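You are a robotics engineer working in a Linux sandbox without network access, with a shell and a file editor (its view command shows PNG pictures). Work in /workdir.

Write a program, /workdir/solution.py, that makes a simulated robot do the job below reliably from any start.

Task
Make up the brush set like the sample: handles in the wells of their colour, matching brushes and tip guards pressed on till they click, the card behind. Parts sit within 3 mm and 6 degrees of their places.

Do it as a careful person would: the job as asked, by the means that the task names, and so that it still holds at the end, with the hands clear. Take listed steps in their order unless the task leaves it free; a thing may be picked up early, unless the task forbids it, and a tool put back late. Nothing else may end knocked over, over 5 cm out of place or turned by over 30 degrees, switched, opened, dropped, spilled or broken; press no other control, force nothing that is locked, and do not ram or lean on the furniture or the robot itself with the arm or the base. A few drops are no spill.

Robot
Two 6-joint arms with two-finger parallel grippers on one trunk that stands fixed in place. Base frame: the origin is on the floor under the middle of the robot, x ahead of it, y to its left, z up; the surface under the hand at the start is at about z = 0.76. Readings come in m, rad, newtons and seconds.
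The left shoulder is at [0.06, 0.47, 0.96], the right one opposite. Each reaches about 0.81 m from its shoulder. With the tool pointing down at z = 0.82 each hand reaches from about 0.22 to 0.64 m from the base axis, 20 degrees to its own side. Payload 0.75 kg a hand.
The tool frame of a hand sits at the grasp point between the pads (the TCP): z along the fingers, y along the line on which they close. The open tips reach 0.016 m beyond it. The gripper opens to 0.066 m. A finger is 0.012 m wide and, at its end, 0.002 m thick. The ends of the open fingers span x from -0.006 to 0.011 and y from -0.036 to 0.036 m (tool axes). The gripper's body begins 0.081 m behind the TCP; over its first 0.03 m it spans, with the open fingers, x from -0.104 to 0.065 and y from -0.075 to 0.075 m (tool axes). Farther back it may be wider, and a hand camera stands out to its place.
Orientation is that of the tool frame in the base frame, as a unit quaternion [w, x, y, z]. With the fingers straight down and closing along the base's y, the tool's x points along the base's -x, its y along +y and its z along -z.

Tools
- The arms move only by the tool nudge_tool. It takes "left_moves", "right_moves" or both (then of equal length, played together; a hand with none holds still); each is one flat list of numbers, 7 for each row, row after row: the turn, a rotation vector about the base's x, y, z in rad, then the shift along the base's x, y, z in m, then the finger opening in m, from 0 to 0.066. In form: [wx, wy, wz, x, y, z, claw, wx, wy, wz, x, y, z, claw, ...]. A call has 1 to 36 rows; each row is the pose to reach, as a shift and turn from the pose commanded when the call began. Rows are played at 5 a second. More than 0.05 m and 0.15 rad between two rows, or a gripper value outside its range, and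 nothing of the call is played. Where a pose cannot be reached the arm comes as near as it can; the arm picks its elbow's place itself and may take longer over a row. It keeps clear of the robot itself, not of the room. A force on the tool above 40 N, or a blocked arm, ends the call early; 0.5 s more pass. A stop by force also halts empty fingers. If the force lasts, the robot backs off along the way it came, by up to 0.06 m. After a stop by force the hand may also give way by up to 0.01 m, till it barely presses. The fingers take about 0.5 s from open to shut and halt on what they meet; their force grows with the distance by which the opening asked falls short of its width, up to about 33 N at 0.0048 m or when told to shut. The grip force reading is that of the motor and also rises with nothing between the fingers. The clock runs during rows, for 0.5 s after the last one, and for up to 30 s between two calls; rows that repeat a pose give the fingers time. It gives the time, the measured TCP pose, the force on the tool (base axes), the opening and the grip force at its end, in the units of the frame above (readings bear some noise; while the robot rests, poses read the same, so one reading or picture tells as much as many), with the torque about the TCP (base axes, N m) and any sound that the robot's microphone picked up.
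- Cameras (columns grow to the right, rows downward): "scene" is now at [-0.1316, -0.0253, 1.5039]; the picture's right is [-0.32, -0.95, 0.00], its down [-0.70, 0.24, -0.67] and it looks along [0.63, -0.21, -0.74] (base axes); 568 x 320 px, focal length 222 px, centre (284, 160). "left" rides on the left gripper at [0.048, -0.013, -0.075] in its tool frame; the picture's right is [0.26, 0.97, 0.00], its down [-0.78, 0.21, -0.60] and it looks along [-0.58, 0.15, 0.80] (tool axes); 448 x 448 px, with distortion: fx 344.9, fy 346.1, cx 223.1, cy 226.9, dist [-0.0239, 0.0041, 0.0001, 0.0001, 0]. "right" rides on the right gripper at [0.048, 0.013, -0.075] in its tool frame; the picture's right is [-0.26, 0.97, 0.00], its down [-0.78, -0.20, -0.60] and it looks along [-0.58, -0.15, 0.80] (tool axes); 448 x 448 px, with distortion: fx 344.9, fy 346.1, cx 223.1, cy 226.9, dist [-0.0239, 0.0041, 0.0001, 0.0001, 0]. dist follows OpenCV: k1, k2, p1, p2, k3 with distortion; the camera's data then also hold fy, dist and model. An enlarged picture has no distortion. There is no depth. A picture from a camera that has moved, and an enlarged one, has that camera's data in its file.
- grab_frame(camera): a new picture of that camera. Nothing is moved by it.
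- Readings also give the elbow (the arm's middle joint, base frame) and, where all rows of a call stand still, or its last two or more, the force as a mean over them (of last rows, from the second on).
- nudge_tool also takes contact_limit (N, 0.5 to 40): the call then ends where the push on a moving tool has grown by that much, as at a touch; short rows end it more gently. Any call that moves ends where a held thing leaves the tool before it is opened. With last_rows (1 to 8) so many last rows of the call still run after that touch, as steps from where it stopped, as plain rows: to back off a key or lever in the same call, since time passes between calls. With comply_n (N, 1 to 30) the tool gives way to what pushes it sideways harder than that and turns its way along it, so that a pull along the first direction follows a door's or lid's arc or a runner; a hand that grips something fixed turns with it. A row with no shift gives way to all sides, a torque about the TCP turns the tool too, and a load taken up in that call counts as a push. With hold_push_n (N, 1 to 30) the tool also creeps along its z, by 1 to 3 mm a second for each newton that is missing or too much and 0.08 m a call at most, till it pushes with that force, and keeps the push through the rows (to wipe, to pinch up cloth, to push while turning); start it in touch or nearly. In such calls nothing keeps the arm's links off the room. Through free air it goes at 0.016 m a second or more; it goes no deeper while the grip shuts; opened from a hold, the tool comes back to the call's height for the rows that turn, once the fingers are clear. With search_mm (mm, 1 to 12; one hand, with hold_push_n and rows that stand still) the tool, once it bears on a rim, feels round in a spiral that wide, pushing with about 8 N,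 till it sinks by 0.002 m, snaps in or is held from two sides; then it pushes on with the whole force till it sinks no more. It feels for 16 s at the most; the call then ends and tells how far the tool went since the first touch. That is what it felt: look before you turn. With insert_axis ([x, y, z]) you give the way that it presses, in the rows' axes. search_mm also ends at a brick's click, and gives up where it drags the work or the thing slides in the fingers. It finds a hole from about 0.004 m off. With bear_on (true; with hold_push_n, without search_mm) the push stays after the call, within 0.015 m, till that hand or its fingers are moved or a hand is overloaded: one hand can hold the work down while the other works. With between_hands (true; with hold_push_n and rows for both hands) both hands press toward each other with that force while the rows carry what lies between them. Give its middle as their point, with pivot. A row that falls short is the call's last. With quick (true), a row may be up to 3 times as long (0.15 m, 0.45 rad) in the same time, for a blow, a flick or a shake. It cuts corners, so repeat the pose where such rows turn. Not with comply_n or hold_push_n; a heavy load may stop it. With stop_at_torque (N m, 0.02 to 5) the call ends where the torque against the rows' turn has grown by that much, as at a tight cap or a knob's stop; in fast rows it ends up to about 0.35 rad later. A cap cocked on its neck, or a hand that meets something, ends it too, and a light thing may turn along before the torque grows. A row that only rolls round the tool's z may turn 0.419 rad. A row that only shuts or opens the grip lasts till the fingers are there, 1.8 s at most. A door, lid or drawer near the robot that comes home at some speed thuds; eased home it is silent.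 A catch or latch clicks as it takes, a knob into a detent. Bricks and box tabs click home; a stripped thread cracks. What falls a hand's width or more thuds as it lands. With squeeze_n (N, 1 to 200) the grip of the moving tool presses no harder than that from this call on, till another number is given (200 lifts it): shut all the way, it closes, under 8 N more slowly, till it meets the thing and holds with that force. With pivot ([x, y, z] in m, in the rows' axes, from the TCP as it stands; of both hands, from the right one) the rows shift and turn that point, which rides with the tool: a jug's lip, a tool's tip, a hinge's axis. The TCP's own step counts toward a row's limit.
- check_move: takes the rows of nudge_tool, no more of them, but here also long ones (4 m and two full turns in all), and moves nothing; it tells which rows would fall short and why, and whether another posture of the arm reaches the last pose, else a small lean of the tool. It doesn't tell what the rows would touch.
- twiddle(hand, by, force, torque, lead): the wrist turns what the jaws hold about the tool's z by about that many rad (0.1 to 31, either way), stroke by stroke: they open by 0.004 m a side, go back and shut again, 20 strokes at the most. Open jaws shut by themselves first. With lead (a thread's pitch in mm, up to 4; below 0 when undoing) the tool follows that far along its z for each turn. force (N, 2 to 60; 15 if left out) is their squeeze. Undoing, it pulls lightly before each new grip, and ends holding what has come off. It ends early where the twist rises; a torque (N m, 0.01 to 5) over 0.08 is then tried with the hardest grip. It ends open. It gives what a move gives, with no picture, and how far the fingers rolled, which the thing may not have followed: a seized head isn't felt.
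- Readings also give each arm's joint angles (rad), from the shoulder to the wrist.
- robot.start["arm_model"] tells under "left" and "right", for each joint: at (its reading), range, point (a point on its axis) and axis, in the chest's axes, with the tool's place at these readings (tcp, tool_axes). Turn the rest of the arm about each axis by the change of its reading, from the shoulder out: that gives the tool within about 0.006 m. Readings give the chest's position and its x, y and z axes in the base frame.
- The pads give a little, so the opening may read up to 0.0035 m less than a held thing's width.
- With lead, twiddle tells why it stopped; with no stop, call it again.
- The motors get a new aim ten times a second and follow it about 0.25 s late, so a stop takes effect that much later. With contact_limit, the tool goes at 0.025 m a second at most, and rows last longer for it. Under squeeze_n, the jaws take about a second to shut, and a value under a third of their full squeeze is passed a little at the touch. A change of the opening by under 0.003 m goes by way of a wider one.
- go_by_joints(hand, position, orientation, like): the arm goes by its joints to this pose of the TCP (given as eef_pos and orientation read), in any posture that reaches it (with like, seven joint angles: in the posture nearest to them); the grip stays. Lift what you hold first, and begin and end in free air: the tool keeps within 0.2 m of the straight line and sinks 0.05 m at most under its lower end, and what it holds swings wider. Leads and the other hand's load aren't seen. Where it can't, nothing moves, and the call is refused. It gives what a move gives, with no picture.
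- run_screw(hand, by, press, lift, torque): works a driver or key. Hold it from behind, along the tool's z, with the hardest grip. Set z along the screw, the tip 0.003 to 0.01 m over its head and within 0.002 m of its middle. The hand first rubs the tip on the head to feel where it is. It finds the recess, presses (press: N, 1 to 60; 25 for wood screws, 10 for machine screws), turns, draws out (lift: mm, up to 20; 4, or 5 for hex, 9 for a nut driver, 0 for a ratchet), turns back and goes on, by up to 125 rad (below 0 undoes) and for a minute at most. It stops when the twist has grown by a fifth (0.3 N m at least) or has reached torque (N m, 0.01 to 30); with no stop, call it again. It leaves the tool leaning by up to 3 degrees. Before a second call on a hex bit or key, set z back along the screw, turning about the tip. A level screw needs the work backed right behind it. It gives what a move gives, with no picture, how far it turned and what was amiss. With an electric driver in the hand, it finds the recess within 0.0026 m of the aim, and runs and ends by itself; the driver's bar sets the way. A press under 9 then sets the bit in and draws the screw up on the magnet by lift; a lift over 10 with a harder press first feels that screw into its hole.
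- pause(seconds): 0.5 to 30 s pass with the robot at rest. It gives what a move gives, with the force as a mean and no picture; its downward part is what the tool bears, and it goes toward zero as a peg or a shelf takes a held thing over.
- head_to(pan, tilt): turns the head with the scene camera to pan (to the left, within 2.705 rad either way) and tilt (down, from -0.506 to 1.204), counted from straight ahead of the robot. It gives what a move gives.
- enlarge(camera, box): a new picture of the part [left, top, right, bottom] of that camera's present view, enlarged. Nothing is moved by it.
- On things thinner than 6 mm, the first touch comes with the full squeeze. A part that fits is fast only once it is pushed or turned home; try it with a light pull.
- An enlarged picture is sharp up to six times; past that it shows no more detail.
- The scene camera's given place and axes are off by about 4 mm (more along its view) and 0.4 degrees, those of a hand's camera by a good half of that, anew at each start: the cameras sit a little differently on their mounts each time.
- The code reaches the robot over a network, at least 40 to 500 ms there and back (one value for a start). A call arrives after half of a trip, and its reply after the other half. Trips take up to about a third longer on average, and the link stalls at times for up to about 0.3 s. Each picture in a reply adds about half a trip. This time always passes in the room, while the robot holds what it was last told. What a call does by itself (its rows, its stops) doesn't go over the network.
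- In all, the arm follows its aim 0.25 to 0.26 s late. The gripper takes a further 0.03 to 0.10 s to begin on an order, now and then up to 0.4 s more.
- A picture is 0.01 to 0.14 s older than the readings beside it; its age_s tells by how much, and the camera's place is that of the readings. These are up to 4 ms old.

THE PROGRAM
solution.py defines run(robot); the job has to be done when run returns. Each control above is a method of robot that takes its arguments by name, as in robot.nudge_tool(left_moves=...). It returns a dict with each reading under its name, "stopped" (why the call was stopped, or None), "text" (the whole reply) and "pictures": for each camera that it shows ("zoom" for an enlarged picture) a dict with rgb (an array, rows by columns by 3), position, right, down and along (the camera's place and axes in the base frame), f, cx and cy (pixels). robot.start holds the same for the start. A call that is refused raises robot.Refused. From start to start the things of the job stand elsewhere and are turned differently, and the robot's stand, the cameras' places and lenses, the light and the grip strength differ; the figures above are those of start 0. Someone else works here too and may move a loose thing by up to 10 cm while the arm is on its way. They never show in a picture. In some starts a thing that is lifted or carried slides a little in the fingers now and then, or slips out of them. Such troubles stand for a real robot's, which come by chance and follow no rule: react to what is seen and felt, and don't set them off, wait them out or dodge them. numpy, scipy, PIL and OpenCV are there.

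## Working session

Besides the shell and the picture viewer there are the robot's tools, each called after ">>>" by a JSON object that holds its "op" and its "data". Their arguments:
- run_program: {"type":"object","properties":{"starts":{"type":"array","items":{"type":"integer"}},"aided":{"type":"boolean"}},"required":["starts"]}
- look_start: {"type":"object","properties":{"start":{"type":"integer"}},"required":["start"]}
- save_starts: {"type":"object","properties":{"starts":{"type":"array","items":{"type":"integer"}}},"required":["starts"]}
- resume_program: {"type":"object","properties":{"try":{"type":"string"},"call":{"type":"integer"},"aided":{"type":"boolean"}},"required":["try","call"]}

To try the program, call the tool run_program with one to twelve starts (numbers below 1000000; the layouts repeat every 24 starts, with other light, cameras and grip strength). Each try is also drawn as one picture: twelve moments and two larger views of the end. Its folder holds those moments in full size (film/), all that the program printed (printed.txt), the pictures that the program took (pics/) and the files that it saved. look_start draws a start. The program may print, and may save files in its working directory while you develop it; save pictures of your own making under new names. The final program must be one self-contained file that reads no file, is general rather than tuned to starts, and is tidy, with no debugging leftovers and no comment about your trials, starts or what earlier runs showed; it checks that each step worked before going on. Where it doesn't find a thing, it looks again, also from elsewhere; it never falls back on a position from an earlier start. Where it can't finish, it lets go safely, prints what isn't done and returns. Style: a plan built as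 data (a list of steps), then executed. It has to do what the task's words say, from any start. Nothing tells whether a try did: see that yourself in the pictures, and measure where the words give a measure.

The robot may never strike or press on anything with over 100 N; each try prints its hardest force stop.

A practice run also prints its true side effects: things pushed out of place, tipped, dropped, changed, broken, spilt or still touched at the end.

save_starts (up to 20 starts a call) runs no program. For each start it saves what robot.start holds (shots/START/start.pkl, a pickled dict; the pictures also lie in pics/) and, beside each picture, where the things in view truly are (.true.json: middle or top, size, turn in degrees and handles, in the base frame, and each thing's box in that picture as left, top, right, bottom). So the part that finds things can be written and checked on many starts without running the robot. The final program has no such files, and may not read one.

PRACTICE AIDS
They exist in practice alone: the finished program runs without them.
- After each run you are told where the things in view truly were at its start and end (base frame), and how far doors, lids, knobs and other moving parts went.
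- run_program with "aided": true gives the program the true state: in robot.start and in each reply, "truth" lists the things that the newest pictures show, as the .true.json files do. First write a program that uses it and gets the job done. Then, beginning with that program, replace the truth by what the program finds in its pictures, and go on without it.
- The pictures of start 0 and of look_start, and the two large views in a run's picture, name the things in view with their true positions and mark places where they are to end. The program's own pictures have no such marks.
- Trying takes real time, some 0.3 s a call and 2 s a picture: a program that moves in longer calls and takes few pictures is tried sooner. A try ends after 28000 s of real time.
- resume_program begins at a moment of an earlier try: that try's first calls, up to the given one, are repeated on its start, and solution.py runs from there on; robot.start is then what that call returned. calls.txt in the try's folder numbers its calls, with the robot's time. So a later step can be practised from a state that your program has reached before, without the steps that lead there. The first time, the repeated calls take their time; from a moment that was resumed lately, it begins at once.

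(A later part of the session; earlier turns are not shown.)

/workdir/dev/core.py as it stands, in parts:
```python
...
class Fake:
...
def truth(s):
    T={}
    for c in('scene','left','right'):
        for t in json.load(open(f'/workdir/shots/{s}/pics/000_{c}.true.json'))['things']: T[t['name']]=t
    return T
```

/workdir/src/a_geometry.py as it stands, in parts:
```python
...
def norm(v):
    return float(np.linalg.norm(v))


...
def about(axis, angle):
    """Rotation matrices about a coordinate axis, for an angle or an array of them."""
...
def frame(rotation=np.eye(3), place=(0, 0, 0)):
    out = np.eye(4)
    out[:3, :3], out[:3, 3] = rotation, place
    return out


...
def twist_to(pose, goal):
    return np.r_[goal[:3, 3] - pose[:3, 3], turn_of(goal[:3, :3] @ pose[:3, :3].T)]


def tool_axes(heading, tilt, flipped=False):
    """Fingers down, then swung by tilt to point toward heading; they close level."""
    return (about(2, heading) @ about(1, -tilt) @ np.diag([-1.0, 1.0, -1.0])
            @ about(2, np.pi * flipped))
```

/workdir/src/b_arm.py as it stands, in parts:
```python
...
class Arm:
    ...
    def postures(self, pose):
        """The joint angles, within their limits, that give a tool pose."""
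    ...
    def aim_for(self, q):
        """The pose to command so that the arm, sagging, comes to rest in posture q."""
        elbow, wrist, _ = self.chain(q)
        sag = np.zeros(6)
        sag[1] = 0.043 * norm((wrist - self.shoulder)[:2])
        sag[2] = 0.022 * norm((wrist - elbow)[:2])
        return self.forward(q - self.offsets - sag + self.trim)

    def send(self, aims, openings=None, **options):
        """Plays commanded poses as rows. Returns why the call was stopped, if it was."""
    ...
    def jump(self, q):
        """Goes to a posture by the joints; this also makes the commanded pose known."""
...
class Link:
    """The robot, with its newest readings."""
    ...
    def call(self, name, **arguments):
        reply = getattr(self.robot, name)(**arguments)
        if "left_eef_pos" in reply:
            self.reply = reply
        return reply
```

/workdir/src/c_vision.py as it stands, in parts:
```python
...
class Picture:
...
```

```bash
cd /workdir && cat src/c_vision.py src/d_stand.py dev/core.py dev/t8.py dev/tile.py
```

```text
# ---------------------------------------------------------------- pictures

COLOURS = ("red", "yellow", "green", "blue")


def given_pose(data):
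    left, _, right = np.linalg.svd(np.array([data["right"], data["down"], data["along"]], float).T)
    return frame(left @ right, data["position"])


def is_colour(rgb, colour):
    r, g, b = np.moveaxis(np.asarray(rgb, np.float32), -1, 0)
    if colour == "red":
        return (r - g > 0.4 * r + 4) & (r - b > 0.42 * r + 4) & (g - b < 0.27 * (r - b))
    if colour == "yellow":
        return (g - b > 0.46 * g + 5) & (g > 0.57 * r) & (g < 1.05 * r)
    if colour == "green":
        return (g - r > 0.2 * g + 4) & (g - b > 0.2 * g + 4)
    if colour == "blue":
        return (b - r > 0.28 * b + 4) & (b - g > 0.17 * b + 3)
    return (b - r > 0.2 * b + 4) & (g - r > 0.15 * g)          # the card's dark blue band


class Picture:
    def __init__(self, data, pose):
        self.rgb = np.ascontiguousarray(data["rgb"], np.uint8)
        self.values = self.rgb.astype(np.float32)
        self.size = np.array(self.rgb.shape[1::-1])
        self.given, self.pose = given_pose(data), pose
        self.focal = np.array([data["f"], data.get("fy", data["f"])], float)
        self.centre = np.array([data["cx"], data["cy"]], float)
        self.dist = np.array(data.get("dist", np.zeros(2)), float)
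        self.masks = {}

    def project(self, points):
        local = carry(inverse(self.pose), points)
        flat = local[..., :2] / np.maximum(local[..., 2:], 0.01)
        r2 = np.minimum((flat ** 2).sum(-1, keepdims=True), 1.5)
        return flat * (1 + self.dist[0] * r2 + self.dist[1] * r2 ** 2) * self.focal + self.centre

    def rays(self, pixels):
        flat = bent = (np.asarray(pixels, float) - self.centre) / self.focal
        for _ in range(3):
            r2 = (flat ** 2).sum(-1, keepdims=True)
            flat = bent / (1 + self.dist[0] * r2 + self.dist[1] * r2 ** 2)
        return np.concatenate([flat, np.ones_like(r2)], -1) @ self.pose[:3, :3].T

    def at_height(self, pixels, z):
        rays, eye = self.rays(pixels), self.pose[:3, 3]
        return eye + rays * (z - eye[2]) / np.minimum(rays[..., 2:], -1e-3)

    def shows(self, pixels, border=2):
        return np.all((pixels >= border) & (pixels <= self.size - 1 - border), -1)

    def sample(self, pixels):
        pixels = pixels.astype(np.float32)
        return cv2.remap(self.values, pixels[..., 0], pixels[..., 1], cv2.INTER_LINEAR,
                         borderMode=cv2.BORDER_REPLICATE)

    def mask(self, colour):
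        if colour not in self.masks:
            self.masks[colour] = is_colour(cv2.GaussianBlur(self.values, (0, 0), 0.6), colour)
        return self.masks[colour]

    def edges(self, pixels, normals, colour, reach):
        """How far along each outward normal the colour ends, and where it was found to."""
        steps = np.arange(-reach - 3, reach + 3.01, 0.5)
        profile = self.sample(pixels[:, None] + normals[:, None] * steps[:, None])
        inside = is_colour(profile, colour)
        slope = np.zeros(inside.shape)
        slope[:, 1:-1] = np.linalg.norm(profile[:, 2:] - profile[:, :-2], axis=-1)
        score = np.zeros(inside.shape)
        score[:, 6:-6] = slope[:, 6:-6] * (inside[:, 2:-10] & ~inside[:, 10:-2])
        best = (score / (1 + (steps / reach) ** 2)).argmax(1)
        rows = np.arange(len(best))[:, None]
        around = np.clip(best[:, None] + np.arange(-3, 4), 0, len(steps) - 1)
        peak = score[rows[:, 0], best]
        weights = np.maximum(slope[rows, around] - 0.4 * peak[:, None], 0) + 1e-9
        return (weights * steps[around]).sum(1) / weights.sum(1), peak > 8


def circle(radius, centre, count=48):
    angles = np.arange(count) * 2 * np.pi / count
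    return np.c_[np.cos(angles), np.sin(angles), 0 * angles] * radius + centre


def fit_edges(pic, pose, spread, borders, reaches=(6, 3, 2), hidden=None):
    """Fits a pose to colour edges.

    spread is the covariance of the pose's twist; borders(pic, pose) lists (colour, points,
    next points), each pair a short piece of edge with the colour on its right in the picture.
    Returns the pose, the picture's information about it and the share of the edges that fit.
    """
    prior, start = np.linalg.inv(spread), pose
    information, share = np.zeros((6, 6)), 0.0
    for reach in reaches:
        points, normals, targets, count = [], [], [], 0
        for colour, here, there in borders(pic, pose):
            pixels = pic.project(carry(pose, here))
            along = pic.project(carry(pose, there)) - pixels
            normal = along[:, ::-1] * [1, -1] / (np.linalg.norm(along, axis=1, keepdims=True) + 1e-9)
            pixels, here = pixels + along / 2, (here + there) / 2
            seen = pic.shows(pixels, 4)
            if hidden is not None:
                seen &= ~hidden(carry(pose, here))
            if seen.any():
                offset, found = pic.edges(pixels[seen], normal[seen], colour, reach)
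                points.append(here[seen][found])
                normals.append(normal[seen][found])
                targets.append((pixels[seen] + normal[seen] * offset[:, None])[found])
                count += int(seen.sum())
        if sum(map(len, points)) < 10:
            return start, np.zeros((6, 6)), 0.0
        points, normals, targets = np.vstack(points), np.vstack(normals), np.vstack(targets)
        noise = max(0.35, reach / 5)
        for _ in range(4):
            world = carry(pose, points)
            pixels = pic.project(world)
            miss = ((targets - pixels) * normals).sum(1)
            push = np.stack([((pic.project(world + d) - pixels) * normals).sum(1) / 1e-5
                             for d in np.eye(3) * 1e-5], 1)
            rows = np.c_[push, np.cross(world - pose[:3, 3], push)]
            weights = 1 / (1 + (miss / (1.5 * noise)) ** 2) ** 2 / (4 * noise ** 2)
            information = rows.T @ (rows * weights[:, None])
            pull = rows.T @ (weights * miss) + prior @ twist_to(pose, start)
            pose = twisted(pose, np.linalg.solve(information + prior, pull))
        share = float((np.abs(miss) < 0.9).sum() / count)
    return pose, information, share


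def spread_of(shift, turns):
    return np.diag(np.r_[np.ones(3) * shift, np.ones(3) * turns] ** 2)


# ---------------------------------------------------------------- the stand

TABLE, BOARD = 0.76, 0.769
STAND_TOP = TABLE + 0.036
WELLS = {colour: np.array([(i - 1.5) * 0.048, 0.0, 0.0]) for i, colour in enumerate(COLOURS)}
RING_OUTER, RING_INNER = 0.0175, 0.0107


def ring_borders(colours, inner=True):
    def borders(pic, pose):
        out = []
        for colour in colours:
            outer = circle(RING_OUTER * 1.002, WELLS[colour])[::-1]
            out.append((colour, outer, np.roll(outer, -1, 0)))
            if inner:
                hole = circle(RING_INNER * 1.002, WELLS[colour])
                out.append((colour, hole, np.roll(hole, -1, 0)))
        return out
    return borders


def ring_centres(pic, colour):
    """Middles of the closed rings of a colour, taken to lie at the height of the stand."""
    contours, tree = cv2.findContours(pic.mask(colour).astype(np.uint8), cv2.RETR_CCOMP,
                                      cv2.CHAIN_APPROX_NONE)
    out = []
    for i, contour in enumerate(contours):
        if tree[0, i, 3] >= 0 and len(contour) >= 8:
            rim = pic.at_height(contour[:, 0], STAND_TOP)
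            radii = np.linalg.norm(rim - rim.mean(0), axis=1)
            if 0.008 < radii.mean() < 0.015 and radii.std() < 0.25 * radii.mean():
                out.append(rim.mean(0))
    return out


def find_empty_stand(pic):
    """Pose of the stand from its open rings, with the picture's information, or None."""
    rings = [(colour, centre) for colour in COLOURS for centre in ring_centres(pic, colour)]
    best = []
    for i, (first, a) in enumerate(rings):
        for second, b in rings[i + 1:]:
            gap = WELLS[second][0] - WELLS[first][0]
            if gap > 0 and 0.8 < norm(b - a) / gap < 1.25:
                row = [(colour, c) for colour, c in rings
                       if norm(a + (b - a) * (WELLS[colour][0] - WELLS[first][0]) / gap - c) < 0.008]
                best = max(best, row, key=len)
    if len(best) < 2:
        return None
    local, seen = np.array([WELLS[colour] for colour, _ in best]), np.array([c for _, c in best])
    along = seen[-1] - seen[0]
    pose = level(0, 0, 0, np.arctan2(along[1], along[0]))
    pose[:3, 3] = (seen - carry(pose, local)).mean(0)
    pixels, loose = pic.project(seen), np.repeat([0.03, 4 * DEG], 3)
    pose = twisted(pose, least_squares(
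        lambda x: np.r_[(pic.project(carry(twisted(pose, x), local)) - pixels).ravel(), x / loose],
        np.zeros(6), x_scale=loose).x)
    pose, information, share = fit_edges(pic, pose, np.diag(loose ** 2), ring_borders(COLOURS),
                                         (5, 3, 2, 2))
    return (pose, information) if share > 0.4 else None


def calibrate(arms, sightings):
    """Joint offsets, camera mount errors and the stand's pose from sightings of the stand.

    A sighting is (camera, joint readings, the camera's given pose, the stand's pose in the
    camera's frame, the whitening matrix of that pose's twist).
    Returns the scene camera's error, the stand's pose and the worst misfit.
    """
    hand_spread = np.r_[np.array([2, 1, 1, 3, 3, 4]) * DEG, [2.5 * MM] * 3, [0.25 * DEG] * 3]
    spread = np.r_[hand_spread, hand_spread, 4 * MM, 4 * MM, 8 * MM, [0.4 * DEG] * 3]
    first = sightings[0][2] @ sightings[0][3]

    def stand_of(x):
        return level(first[0, 3] + x[30], first[1, 3] + x[31], STAND_TOP, yaw_of(first) + x[32])

    def misfits(x):
        out = []
        for camera, joints, given, seen, whiten in sightings:
            own = {"left": x[:12], "right": x[12:24], "scene": x[24:30]}[camera]
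            eye = given @ twisted(np.eye(4), own[-6:])
            if camera != "scene":
                eye = arms[camera].correction(joints, own[:6]) @ eye
            out.append(whiten @ twist_to(seen, inverse(eye) @ stand_of(x)))
        return np.array(out)

    x = least_squares(lambda x: np.r_[misfits(x).ravel(), x[:30] / spread], np.zeros(33),
                      x_scale=0.01, method="lm").x
    for side, own in (("left", x[:12]), ("right", x[12:24])):
        arms[side].offsets, arms[side].mount_error = own[:6], own[6:]
    return x[24:30], stand_of(x), float(np.linalg.norm(misfits(x), axis=1).max())


def sighting(camera, joints, pic, pose, information):
    to_camera = np.kron(np.eye(2), pic.pose[:3, :3].T)
    spread = np.linalg.inv(information + np.eye(6)) + spread_of(0.4 * MM, 0.15 * DEG)
    whiten = np.linalg.cholesky(np.linalg.inv(to_camera @ spread @ to_camera.T)).T
    return camera, joints, pic.given, inverse(pic.pose) @ pose, whiten


import glob,pickle,json,sys,time
for _f in sorted(glob.glob('/workdir/src/[a-y]_*.py')): exec(compile(open(_f).read(),_f,'exec'))
np.set_printoptions(linewidth=200,suppress=True,precision=4)
class Fake:
    def __init__(s,n): s.start=pickle.load(open(f'/workdir/shots/{n}/start.pkl','rb'))
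def truth(s):
    T={}
    for c in('scene','left','right'):
        for t in json.load(open(f'/workdir/shots/{s}/pics/000_{c}.true.json'))['things']: T[t['name']]=t
    return T
from core import *
for s in(0,1,4):
    link=Link(Fake(s)); arms={h:Arm(link,h) for h in('left','right')}
    S=[]
    for l in pickle.load(open(f'/workdir/runs/006_start{s}/log.pkl','rb')):
        pic=Picture(l['pic'],given_pose(l['pic'])); t=time.time(); f=find_empty_stand(pic)
        if f is None: print('none'); S.append(None); continue
        S.append(sighting(l['cam'],np.array(l['read'][l['cam']+'_joint angles'])[JOINTS],pic,*f))
    T=truth(s)['empty brush stand']; Tt=level(*T['centre'][:2],.796,T['yaw']*DEG)@level(0,-.011,0)
    for idx in(range(len(S)),[0,4,7,10,11,12,13],[4,5,7,10,12,13],[4,7,10,12,13],[6,4,7,12,13]):
        t=time.time(); sc,st,w=calibrate(arms,[S[i] for i in idx if S[i]])
        print(s,'%.1fs'%(time.time()-t),'misfit %.1f'%w,(twist_to(Tt,st)/[MM,MM,MM,DEG,DEG,DEG]).round(1)[[0,1,5]],*[(np.r_[a.offsets/DEG,a.mount_error[:3]/MM]).round(1) for a in arms.values()])
    print(arms['left'].given_mount[:3].round(4).tolist())
import sys
from PIL import Image, ImageDraw
def tile(out,files,cols=3,w=600):
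    ims=[Image.open(f).convert('RGB') for f in files]
    ims=[i.resize((w,int(i.height*w/i.width)),Image.BICUBIC) for i in ims]
    h=max(i.height for i in ims); rows=(len(ims)+cols-1)//cols
    c=Image.new('RGB',(min(cols,len(ims))*w,rows*h))
    for k,i in enumerate(ims):
        ImageDraw.Draw(i).text((3,3),files[k].split('/')[-1],fill=(255,255,0))
        c.paste(i,((k%cols)*w,(k//cols)*h))
    c.save(out)
if __name__=='__main__':
    tile('/workdir/v.png',sys.argv[3:],int(sys.argv[1]),int(sys.argv[2]))
```

View /workdir/start0/pics/000_scene.png

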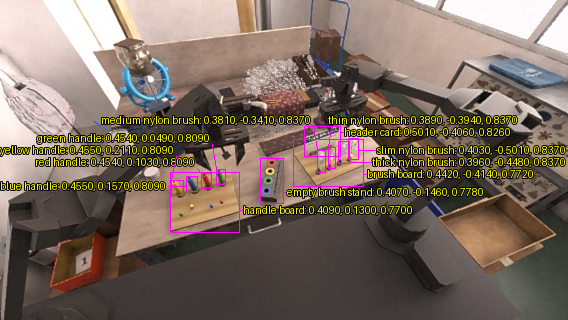

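```bash
cd /workdir && cat solution.py dev/ex.py && python3 -c "
import sys; sys.path.insert(0,'dev')
from core import *
for k,v in truth(0).items(): print(k,{a:b for a,b in v.items() if a not in('name','box')})
"; ls runs/007_start0 runs/007_start0/pics runs/005_start0/pics runs/004_start0/pics
```

```text
import sys,os; sys.path.insert(0,'/workdir/dev')
from ex import *
def run(robot):
    out=sys.stdout; sys.stdout=open('ex.txt','w')
    k=[i for i in range(24) if pickle.load(open(f'/workdir/shots/{i}/start.pkl','rb'))['head pan, tilt']==robot.start['head pan, tilt']][0]
    e=Ex(robot); h='right'; rec=[]
    e.joints('left',[0.33,0.3,1.05],tool(D(-30),0))
    P=np.array([0.41,-0.14,0.95]); R=tool(D(5),D(40))
    q=e.joints(h,P,R)
    def rows(qs,tag):
        p0,R0=e.cmd[h]; r=[]
        for x in qs:
            p,Rn=fk(h,x); r+=list(logm(Rn@R0.T))+list(p-p0)+[0.066]
        e.last=robot.nudge_tool(right_moves=[float(x) for x in r]); e.cmd[h]=list(fk(h,qs[-1]))
        rec.append((tag,qs[-1].copy(),{k:v for k,v in e.last.items() if k not in('truth','pictures')}))
    U=np.eye(7)*1e-3
    if k<5:
        j,st=[(0,1),(5,1.5),(6,2),(3,1),(1,2)][k]
        for d in list(range(25))+list(range(25,0,-1)): rows([q+U[j]*st*d]*2,'s')
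    elif k==5:
        for i in range(20):
            rows([ik(h,P+[0,0,0.01*a],R)[0] for a in(1,2,2)],'up'); rows([ik(h,P+[0,0,0.005*a],R)[0] for a in(3,2,1,0,0)],'down')
        for i in range(8): rows([q]*2,'zero')
    elif k in(6,7):
        j=0 if k==6 else 5
        for a in (4,6,8,10,12,16):
            for sg in(1,1,1,1,-1,-1,-1,-1): rows([q+U[j]*a*sg*(1 if j==0 else 1.5),q,q],f'p{a*sg}')
    elif k==8:
        rg=np.random.default_rng(0)
        for i in range(30):
            q1=q+rg.normal(size=7)*0.004*[1,1,0,1,1,1,1]
            rows([q1+np.array([12,-28,0,22,18,20,12])*1e-3*a for a in(1,-0.85,0.7,-0.6,0.5,-0.4,0.3,0,0)],'d')
    pickle.dump(rec,open('rec.pkl','wb')); sys.stdout=out; print(os.getcwd())
import sys; sys.path.insert(0,'/workdir/dev')
from kin import *
import pickle,time
class Ex:
    def __init__(s,robot):
        s.r=robot; s.last=robot.start; s.g={h:robot.start[h+'_grip_width'] for h in SH}; s.log=[]
        s.cmd={h:list(s.pose(h)) for h in SH}
    def pose(s,h): return np.array(s.last[h+'_eef_pos']),R_of(s.last[h+'_orientation'])
    def rep(s,h,tag=''):
        r=s.last;p,R=s.pose(h)
        print(tag,h,'t',r['time_s'],'p',p,'err mm',np.round((p-s.cmd[h][0])*1e3,1),'deg',np.round(np.degrees(logm(R@s.cmd[h][1].T)),1),'F',r[h+'_contact_force'],'g',r[h+'_grip_width'],r[h+'_finger_force'],'q',r[h+'_joint angles'],r['stopped'],[l for l in r['text'].split('\n') if not l.startswith(('left_','right_','chest','head pan','time_s','left joints','right joints'))])
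    def go(s,h,p=None,R=None,g=None,hold=0,v=0.03,**kw):
        p0,R0=s.cmd[h]; p=p0 if p is None else np.array(p,float); R=R0 if R is None else R
        if g is not None: s.g[h]=g
        w=logm(R@R0.T); d=p-p0
        n=int(max(np.linalg.norm(w)/0.14,np.linalg.norm(d)/v))+1
        rows=[]
        for i in list(range(1,n+1))+[n]*hold: rows+=list(w*i/n)+list(d*i/n)+[min(s.g[h],0.066)]
        s.last=s.r.nudge_tool(**{h+'_moves':[float(x) for x in rows]},**kw)
        s.cmd[h]=[p,R]; s.rep(h)
        if s.last['stopped']: s.cmd[h]=list(s.pose(h))
        return s.last
    def by(s,h,d,**kw): return s.go(h,s.cmd[h][0]+np.array(d),**kw)
    def pause(s,h,t=0.5):
        s.last=s.r.pause(seconds=t); s.rep(h,'pause')
    def snap(s,c,box=None,tag=''):
        r=s.r.grab_frame(camera=c) if box is None else s.r.enlarge(camera=c,box=[int(b) for b in box])
        pic=r['pictures'][c if box is None else 'zoom']
        s.log.append(dict(cam=c,tag=tag,pic=pic,read={k:v for k,v in s.last.items() if k not in('pictures','truth')},truth=r.get('truth')))
        pickle.dump(s.log,open('log.pkl','wb'))
        return pic
    def joints(s,h,p,R,fam=0):
        q=ik(h,p,R)[fam]; x,y,z,w=Rot.from_matrix(R).as_quat()
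        s.last=s.r.go_by_joints(hand=h,position=[float(a) for a in p],orientation=[float(a) for a in(w,x,y,z)],like=[float(a) for a in q])
        s.cmd[h]=[np.array(p,float),R]; s.rep(h,'J'); return q
empty brush stand {'centre': [0.407, -0.146, 0.778], 'size': [0.2, 0.066, 0.036], 'yaw': 155.0, 'tilt': 0, 'foot_top_z': [0.76, 0.796]}
red handle {'centre': [0.454, 0.103, 0.809], 'size': [0.02, 0.02, 0.08], 'yaw': -90.0, 'tilt': 0, 'foot_top_z': [0.769, 0.849]}
yellow handle {'centre': [0.455, 0.211, 0.809], 'size': [0.02, 0.02, 0.08], 'yaw': -90.0, 'tilt': 0, 'foot_top_z': [0.769, 0.849]}
green handle {'centre': [0.454, 0.049, 0.809], 'size': [0.02, 0.02, 0.08], 'yaw': -90.0, 'tilt': 0, 'foot_top_z': [0.769, 0.849]}
blue handle {'centre': [0.455, 0.157, 0.809], 'size': [0.02, 0.02, 0.08], 'yaw': -90.0, 'tilt': 0, 'foot_top_z': [0.769, 0.849]}
header card {'centre': [0.501, -0.406, 0.826], 'size': [0.17, 0.003, 0.115], 'yaw': -82.0, 'tilt': 0, 'foot_top_z': [0.769, 0.884]}
thin nylon brush {'centre': [0.389, -0.394, 0.837], 'size': [0.014, 0.014, 0.134], 'yaw': -82.0, 'tilt': 0, 'foot_top_z': [0.77, 0.904]}
red tip guard {'centre': [0.365, 0.065, 0.777], 'size': [0.012, 0.012, 0.016], 'yaw': 93.0, 'tilt': 0, 'foot_top_z': [0.769, 0.785]}
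slim nylon brush {'centre': [0.403, -0.501, 0.837], 'size': [0.02, 0.02, 0.134], 'yaw': -82.0, 'tilt': 0, 'foot_top_z': [0.77, 0.904]}
yellow tip guard {'centre': [0.379, 0.172, 0.777], 'size': [0.012, 0.012, 0.016], 'yaw': -46.0, 'tilt': 0, 'foot_top_z': [0.769, 0.785]}
medium nylon brush {'centre': [0.381, -0.341, 0.837], 'size': [0.028, 0.028, 0.134], 'yaw': -82.0, 'tilt': 0, 'foot_top_z': [0.77, 0.904]}
green tip guard {'centre': [0.36, 0.212, 0.777], 'size': [0.012, 0.012, 0.016], 'yaw': -90.0, 'tilt': 0, 'foot_top_z': [0.769, 0.785]}
thick nylon brush {'centre': [0.396, -0.448, 0.837], 'size': [0.035, 0.035, 0.134], 'yaw': -82.0, 'tilt': 0, 'foot_top_z': [0.77, 0.904]}
blue tip guard {'centre': [0.359, 0.104, 0.777], 'size': [0.012, 0.012, 0.016], 'yaw': -90.0, 'tilt': 0, 'foot_top_z': [0.769, 0.785]}
brush board {'centre': [0.442, -0.414, 0.772], 'size': [0.24, 0.2, 0.025], 'yaw': -82.0, 'tilt': 0, 'foot_top_z': [0.76, 0.785]}
handle board {'centre': [0.409, 0.13, 0.77], 'size': [0.24, 0.2, 0.021], 'yaw': -90.0, 'tilt': 0, 'foot_top_z': [0.76, 0.781]}
runs/004_start0/pics:
000_left.json
000_left.png
000_right.json
000_right.png
000_scene.json
000_scene.png
002_zoom.json
002_zoom.png
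004_zoom.json
004_zoom.png
007_zoom.json
007_zoom.png
008_scene.json
008_scene.png

runs/005_start0/pics:
000_left.json
000_left.png
000_right.json
000_right.png
000_scene.json
000_scene.png
004_right.json
004_right.png
029_right.json
029_right.png
031_right.json
031_right.png
034_right.json
034_right.png
036_right.json
036_right.png
041_right.json
041_right.png
042_zoom.json
042_zoom.png
044_right.json
044_right.png
045_zoom.json
045_zoom.png
047_right.json
047_right.png
048_zoom.json
048_zoom.png
051_right.json
051_right.png
053_right.json
053_right.png
055_right.json
055_right.png

runs/007_start0:
calls.txt
ex.txt
film
film.png
pics
printed.txt
rec.pkl
solution.py

runs/007_start0/pics:
000_left.json
000_left.png
000_right.json
000_right.png
000_scene.json
000_scene.png
```

```bash
cd /workdir && python3 dev/tile.py 3 600 runs/004_start0/pics/00{2,4,7}_zoom.png runs/005_start0/pics/04{1_right,2_zoom,5_zoom}.png runs/005_start0/pics/0{47_right,48_zoom,53_right}.png
```

```text
(no output)
```

View /workdir/v.png

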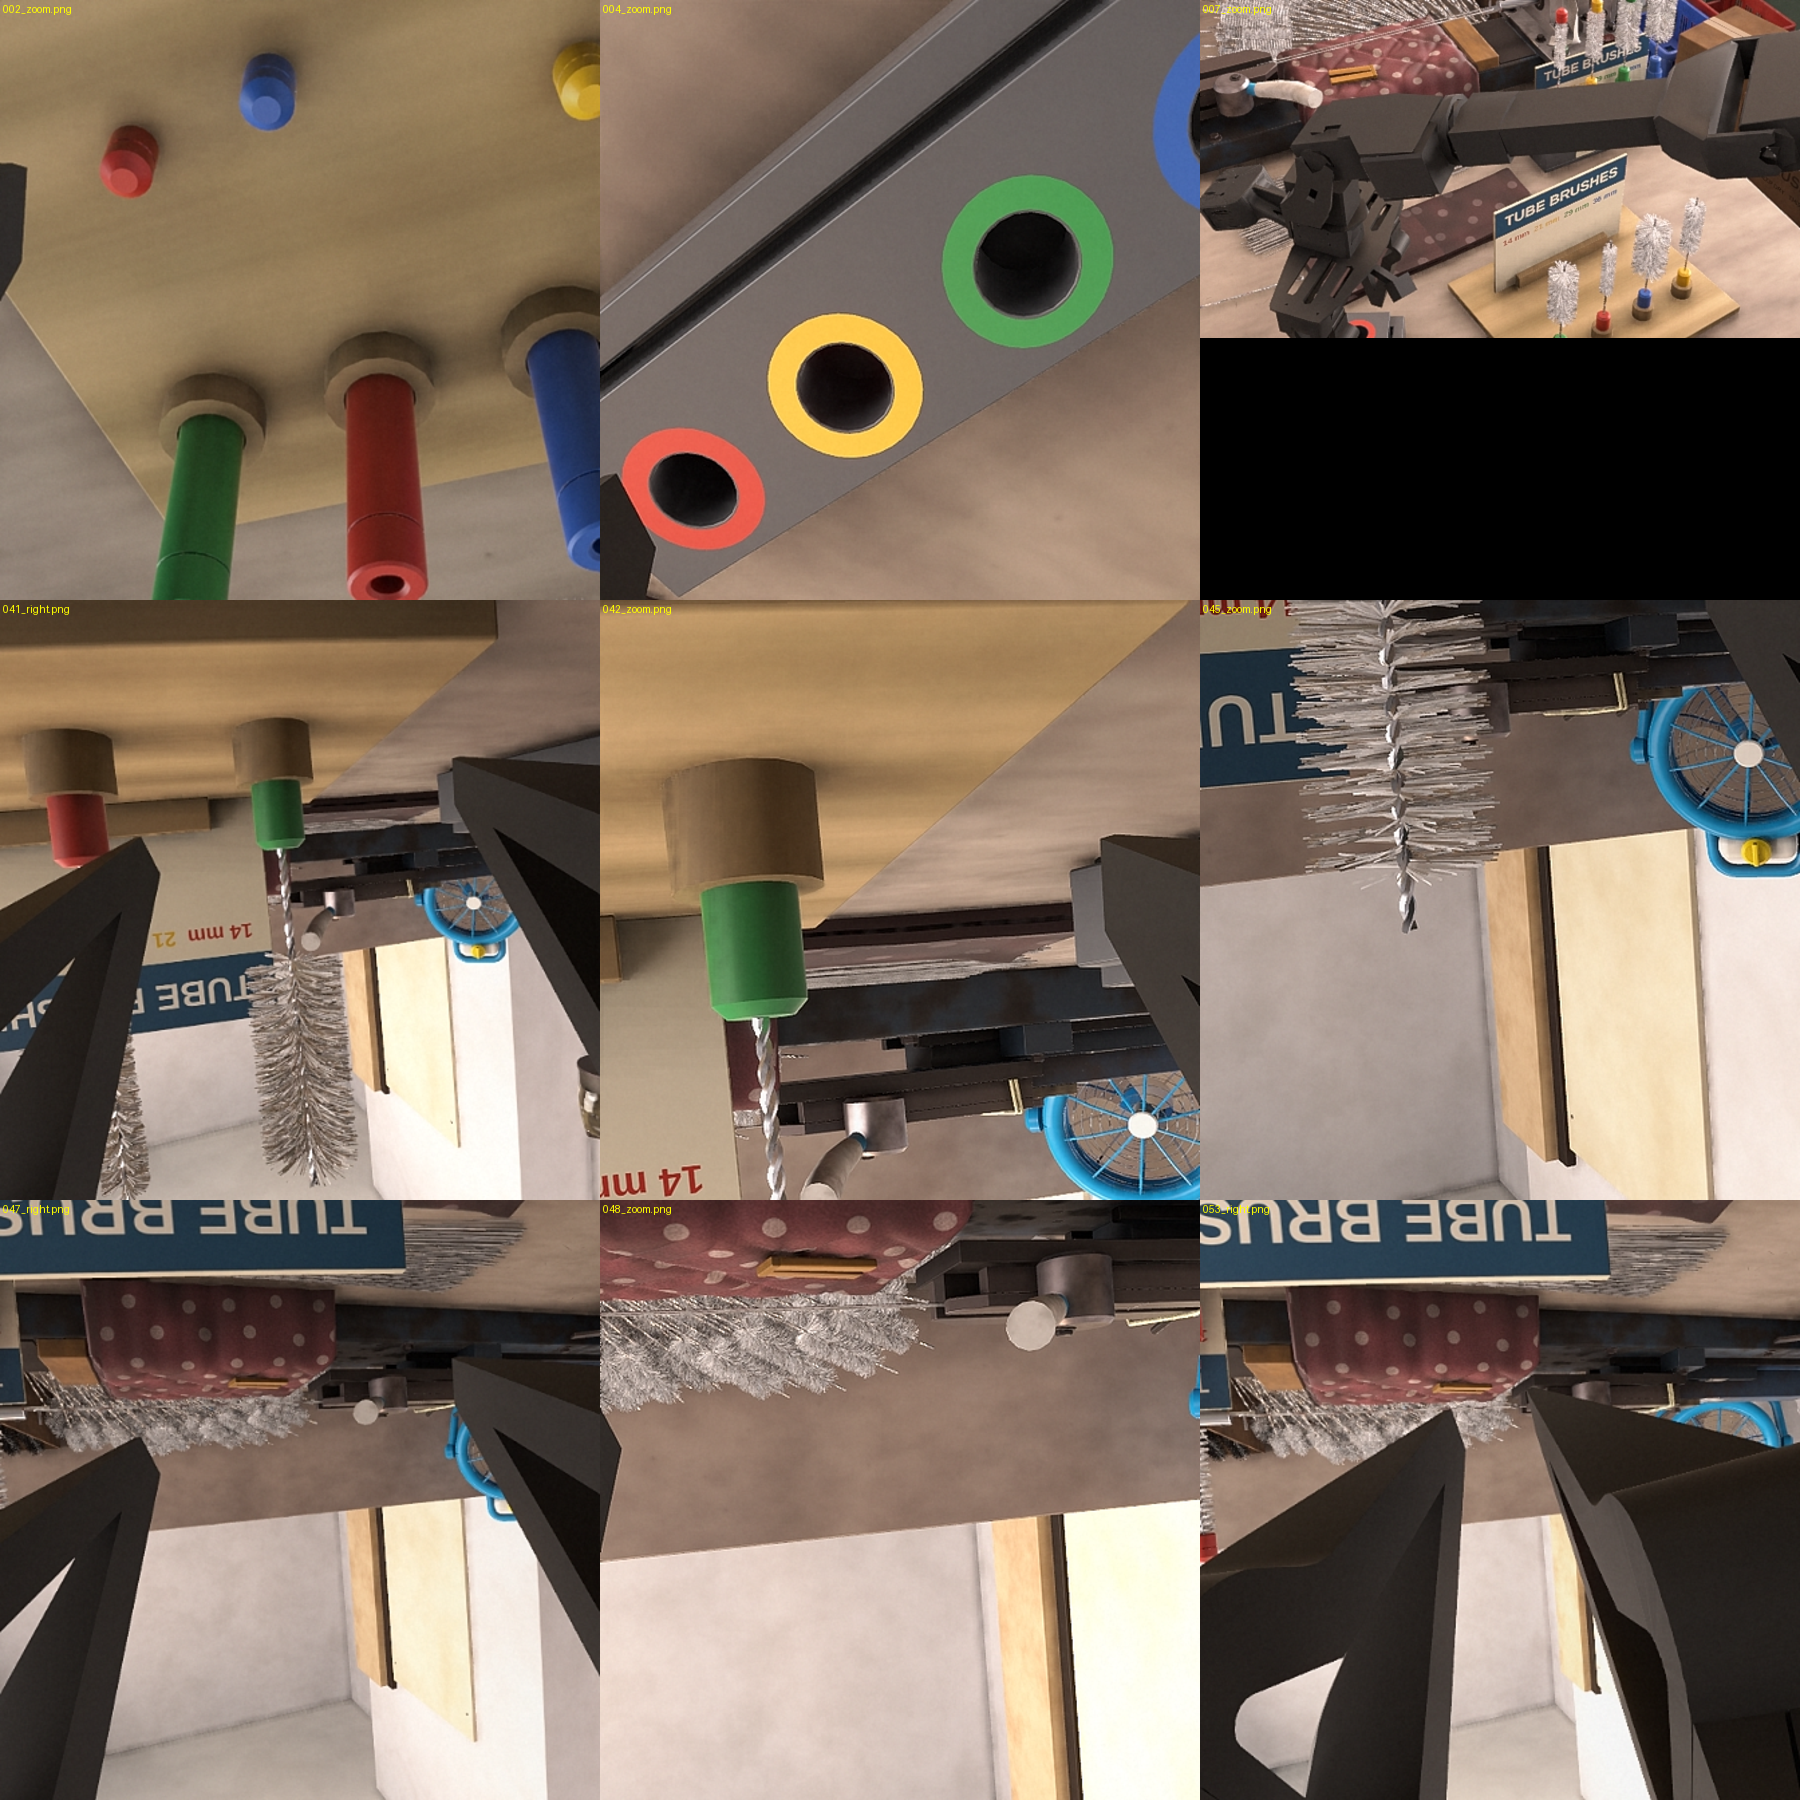

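```bash
cd /workdir && python3 -c "
import sys; sys.path.insert(0,'dev')
from core import *
f=Fake(0); print(f.start['arm_model']['right']['range']); print(f.start['text'][:200])
import numpy as np
for s in range(24):
    T=truth(s); r=lambda n,sh:(np.hypot(T[n]['centre'][0]-.06,T[n]['centre'][1]-sh) if n in T else np.nan)
    print(s,'brush r',np.round([r(n+' nylon brush',-.47) for n in('thin','slim','medium','thick')],2),'card',round(r('header card',-.47),2),'stand yaw',T['empty brush stand']['yaw'],'r',round(r('empty brush stand',-.47),2),round(r('empty brush stand',.47),2),'handles',np.round([r(c+' handle',-.47) for c in COLOURS],2))
"
cat > solution.py <<'EOF'
import sys,os; sys.path.insert(0,'/workdir/dev')
from core import *
def run(robot):
    link=Link(robot); R=Arm(link,'right'); L=Arm(link,'left'); log=[]
    def snap(c,box=None,tag=''):
        r=link.call('grab_frame',camera=c) if box is None else link.call('enlarge',camera=c,box=[int(b) for b in box])
        pic=r['pictures'][c if box is None else 'zoom']
        log.append(dict(cam=c,tag=tag,pic=pic,read={k:v for k,v in link.reply.items() if k not in('pictures','truth')})); pickle.dump(log,open('log.pkl','wb')); return pic
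    def pose(x,y,z,h,t,roll=0): return frame(tool_axes(h*DEG,t*DEG)@about(2,roll*DEG),(x,y,z))
    def line(a,q):
        q0=a.q; n=int(np.abs(q-q0).max()/0.06)+1
        why=a.send([a.aim_for(q0+(q-q0)*i/n) for i in range(1,n+1)]); a.q=q
        print('line',n,why,(a.joints-q).round(3),q.round(2),link.reply['time_s'])
    L.jump(L.postures(pose(.33,.35,1.1,-20,10))[0])
    link.call('head_to',pan=-0.2,tilt=0.7)
    sc=Picture(snap('scene'),None); sc.pose=sc.given
    look=sc.given[:3,2]
    for roll,op in((0,.066),(90,.066),(90,.02),(180,.02)):
        P=sc.given[:3,3]+look*0.55
        z=-sc.given[:3,0]; x=-look; M=np.c_[x,np.cross(z,x),z]@about(2,(roll-90)*DEG)
        T=frame(M,P+z*0.07); qs=R.postures(T); print(T[:3,3],[q.round(2) for q in qs])
        if not qs: continue
        try: R.jump(min(qs,key=lambda q:norm(q-R.joints)))
        except robot.Refused as e: print(e); continue
        R.send([R.commanded]*3,[op]*3)
        snap('scene',[284-85,160-48,284+85,160+48],tag=f'{roll} {op}')
    q=R.postures(pose(.42,-.3,1.05,25,15))[0]; R.jump(q); R.q=q
    for p in(pose(.40,-.40,1.0,35,75),pose(.45,-.2,1.05,20,10),pose(.42,-.25,1.05,5,80),pose(.42,-.3,1.05,45,20)):
        line(R,min(R.postures(p),key=lambda q:abs(q[3])+abs(q[5])))
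    out=open('check.txt','w')
    for r in(.24,.27,.30,.33):
      for t in(45,55,65):
        for h in(0,30,55):
            T=pose(.06+r,-.47,.80,h,t); qs=R.postures(T)
            if not qs: print(r,t,h,'no ik',file=out); continue
            tw=twist_to(R.commanded,T); up=tw+[0,0,.15,0,0,0]
            rep=robot.check_move(right_moves=[float(v) for v in(*up[3:],*up[:3],.03,*tw[3:],*tw[:3],.03)])
            print(r,t,h,[q.round(2) for q in qs],rep['text'].replace('\n',' | '),file=out)
    out.close()
EOF
```

```text
[[-3.05433, 3.05433], [-1.81514, 1.22173], [0.0, 0.0], [0.03491, 3.10669], [-3.05433, 3.05433], [-1.8326, 2.19911], [-3.05433, 3.05433]]
time_s: 0.0
left_eef_pos: [0.2883, 0.0166, 1.0603]
left_orientation: [-0.003, 0.003, 1.0, 0.008]
left_contact_force: [0.0, -0.4, 0.1]
left_ft_torque: [0.04, 0.03, -0.02]
left_grip_width: 0.066
left_fi
0 brush r [0.34 0.34 0.35 0.34] card 0.45 stand yaw 155.0 r 0.47 0.71 handles [0.7  0.79 0.65 0.74]
1 brush r [0.32 0.29 0.34 0.3 ] card 0.41 stand yaw -42.0 r 0.52 0.7 handles [0.69 0.78 0.65 0.74]
2 brush r [0.35 0.34 0.36 0.34] card 0.45 stand yaw -173.0 r 0.51 0.69 handles [0.68 0.77 0.64 0.72]
3 brush r [0.35 0.34 0.37 0.34] card 0.45 stand yaw -172.0 r 0.52 0.66 handles [0.72 0.81 0.68 0.77]
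4 brush r [0.32 0.3  0.34 0.3 ] card 0.42 stand yaw 53.0 r 0.47 0.71 handles [0.7  0.79 0.66 0.74]
5 brush r [0.36 0.34 0.38 0.35] card 0.46 stand yaw -170.0 r 0.5 0.7 handles [0.68 0.76 0.64 0.72]
6 brush r [0.29 0.26 0.32 0.27] card 0.38 stand yaw 142.0 r 0.48 0.66 handles [0.69 0.79 0.65 0.74]
7 brush r [0.33 0.31 0.35 0.31] card 0.43 stand yaw 123.0 r 0.5 0.72 handles [0.68 0.77 0.64 0.73]
8 brush r [0.33 0.3  0.35 0.31] card 0.42 stand yaw 153.0 r 0.5 0.69 handles [0.73 0.82 0.68 0.77]
9 brush r [0.27 0.27 0.29 0.26] card 0.37 stand yaw -153.0 r 0.42 0.75 handles [0.65 0.73 0.61 0.69]
10 brush r [0.32 0.33 0.33 0.32] card 0.43 stand yaw 47.0 r 0.49 0.72 handles [0.7  0.8  0.65 0.75]
11 brush r [0.31 0.3  0.34 0.3 ] card 0.41 stand yaw 105.0 r 0.49 0.69 handles [0.74 0.83 0.7  0.78]
12 brush r [0.32 0.29 0.34 0.3 ] card 0.41 stand yaw 102.0 r 0.46 0.67 handles [0.74 0.83 0.69 0.78]
13 brush r [0.32 0.33 0.33 0.24] card 0.43 stand yaw -91.0 r 0.46 0.67 handles [0.71 0.8  0.67 0.75]
14 brush r [0.28 0.3  0.29 0.29] card 0.39 stand yaw 11.0 r 0.47 0.66 handles [0.65 0.75 0.6  0.7 ]
15 brush r [0.27 0.3  0.26 0.28] card 0.38 stand yaw 133.0 r 0.45 0.7 handles [0.64 0.73 0.59 0.69]
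16 brush r [0.32 0.3  0.35 0.31] card 0.42 stand yaw -119.0 r 0.5 0.71 handles [0.73 0.82 0.69 0.77]
17 brush r [0.34 0.31 0.36 0.34] card 0.43 stand yaw -93.0 r 0.53 0.74 handles [0.74 0.82 0.72 0.78]
18 brush r [0.3  0.28 0.32 0.28] card 0.4 stand yaw -86.0 r 0.51 0.68 handles [0.69 0.78 0.64 0.73]
19 brush r [0.28 0.27 0.3  0.27] card 0.38 stand yaw -15.0 r 0.49 0.65 handles [0.69 0.78 0.64 0.74]
20 brush r [0.31 0.3  0.32 0.3 ] card 0.41 stand yaw -108.0 r 0.48 0.69 handles [0.72 0.81 0.67 0.76]
21 brush r [0.28 0.26 0.31 0.27] card 0.38 stand yaw -99.0 r 0.45 0.74 handles [0.62 0.72 0.58 0.67]
22 brush r [0.3  0.27 0.33 0.28] card 0.4 stand yaw 138.0 r 0.51 0.61 handles [0.74 0.83 0.69 0.78]
23 brush r [0.34 0.33 0.36 0.33] card 0.45 stand yaw 21.0 r 0.5 0.71 handles [0.71 0.79 0.67 0.75]
```

>>> {"op": "run_program", "data": {"starts": [0]}}

```text
start 0: the program ran to its end; ended at 59 s after 57 calls; force stops 0; side effects: none; picture: runs/008_start0/film.png
truly, at the start (base frame, m): empty brush stand middle [0.407, -0.146, 0.778], turned 155.0 degrees; red handle middle [0.454, 0.103, 0.809], turned -90.0 degrees; yellow handle middle [0.455, 0.211, 0.809], turned -90.0 degrees; green handle middle [0.454, 0.049, 0.809], turned -90.0 degrees; blue handle middle [0.455, 0.157, 0.809], turned -90.0 degrees; header card middle [0.501, -0.406, 0.826], turned -82.0 degrees; thin nylon brush middle [0.389, -0.394, 0.837], turned -82.0 degrees; red tip guard middle [0.365, 0.065, 0.777], turned 93.0 degrees; slim nylon brush middle [0.403, -0.501, 0.837], turned -82.0 degrees; yellow tip guard middle [0.379, 0.172, 0.777], turned -46.0 degrees; medium nylon brush middle [0.381, -0.341, 0.837], turned -82.0 degrees; green tip guard middle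 [0.36, 0.212, 0.777], turned -90.0 degrees; thick nylon brush middle [0.396, -0.448, 0.837], turned -82.0 degrees; blue tip guard middle [0.359, 0.104, 0.777], turned -90.0 degrees; brush board middle [0.442, -0.414, 0.772], turned -82.0 degrees; handle board middle [0.409, 0.13, 0.77], turned -90.0 degrees
truly, at the end (base frame, m): empty brush stand middle [0.407, -0.146, 0.778], turned 155.0 degrees; red handle middle [0.454, 0.103, 0.809], turned -90.0 degrees; yellow handle middle [0.455, 0.211, 0.809], turned -90.0 degrees; green handle middle [0.454, 0.049, 0.809], turned -90.0 degrees; blue handle middle [0.455, 0.157, 0.809], turned -90.0 degrees; header card middle [0.501, -0.406, 0.826], turned -82.0 degrees; thin nylon brush middle [0.389, -0.394, 0.837], turned -82.0 degrees; red tip guard middle [0.365, 0.065, 0.777], turned 93.0 degrees; slim nylon brush middle [0.403, -0.501, 0.837], turned -82.0 degrees; yellow tip guard middle [0.379, 0.172, 0.777], turned -46.0 degrees; medium nylon brush middle [0.381, -0.341, 0.837], turned -82.0 degrees; green tip guard middle [0.36, 0.212, 0.777], turned -90.0 degrees; thick nylon brush middle [0.396, -0.448, 0.837], turned -82.0 degrees; blue tip guard middle [0.359, 0.104, 0.777], turned -90.0 degrees; brush board middle [0.442, -0.414, 0.772], turned -82.0 degrees; dotted arm cloth middle [0.61, -0.292, 0.766], its own corners [[0.547, -0.159, 0.763], [0.575, -0.431, 0.763], [0.58, -0.432, 0.769], [0.553, -0.161, 0.769]], 53% lying open
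[ 0.3029 -0.033   1.1605] [array([ 0.87, -0.09,  2.01,  2.14,  0.6 , -1.53]), array([ 0.87, -0.09,  2.01, -1.  , -0.6 ,  1.61])]
[ 0.3029 -0.033   1.1605] [array([ 0.87, -0.09,  2.01,  2.14,  0.6 ,  0.04])]
[ 0.3029 -0.033   1.1605] [array([ 0.87, -0.09,  2.01,  2.14,  0.6 ,  0.04])]
[ 0.3029 -0.033   1.1605] [array([ 0.87, -0.09,  2.01,  2.14,  0.6 ,  1.61]), array([ 0.87, -0.09,  2.01, -1.  , -0.6 , -1.53])]
line 36 None [ 0.002  0.008 -0.007 -0.005  0.007  0.001] [-0.22 -0.28  2.64 -1.2  -0.87  0.74] 30.0
line 39 None [-0.    -0.008  0.003 -0.003  0.     0.   ] [ 0.63  0.28  1.24 -0.05  1.45  0.28] 39.0
line 39 None [-0.002  0.008 -0.006  0.007  0.007 -0.006] [ 0.89 -0.13  2.34  1.2  -0.86 -0.86] 48.0
line 34 None [ 0.005 -0.011  0.01  -0.    -0.002 -0.001] [ 0.37 -0.08  1.74  0.15  1.17 -0.45] 55.4
```

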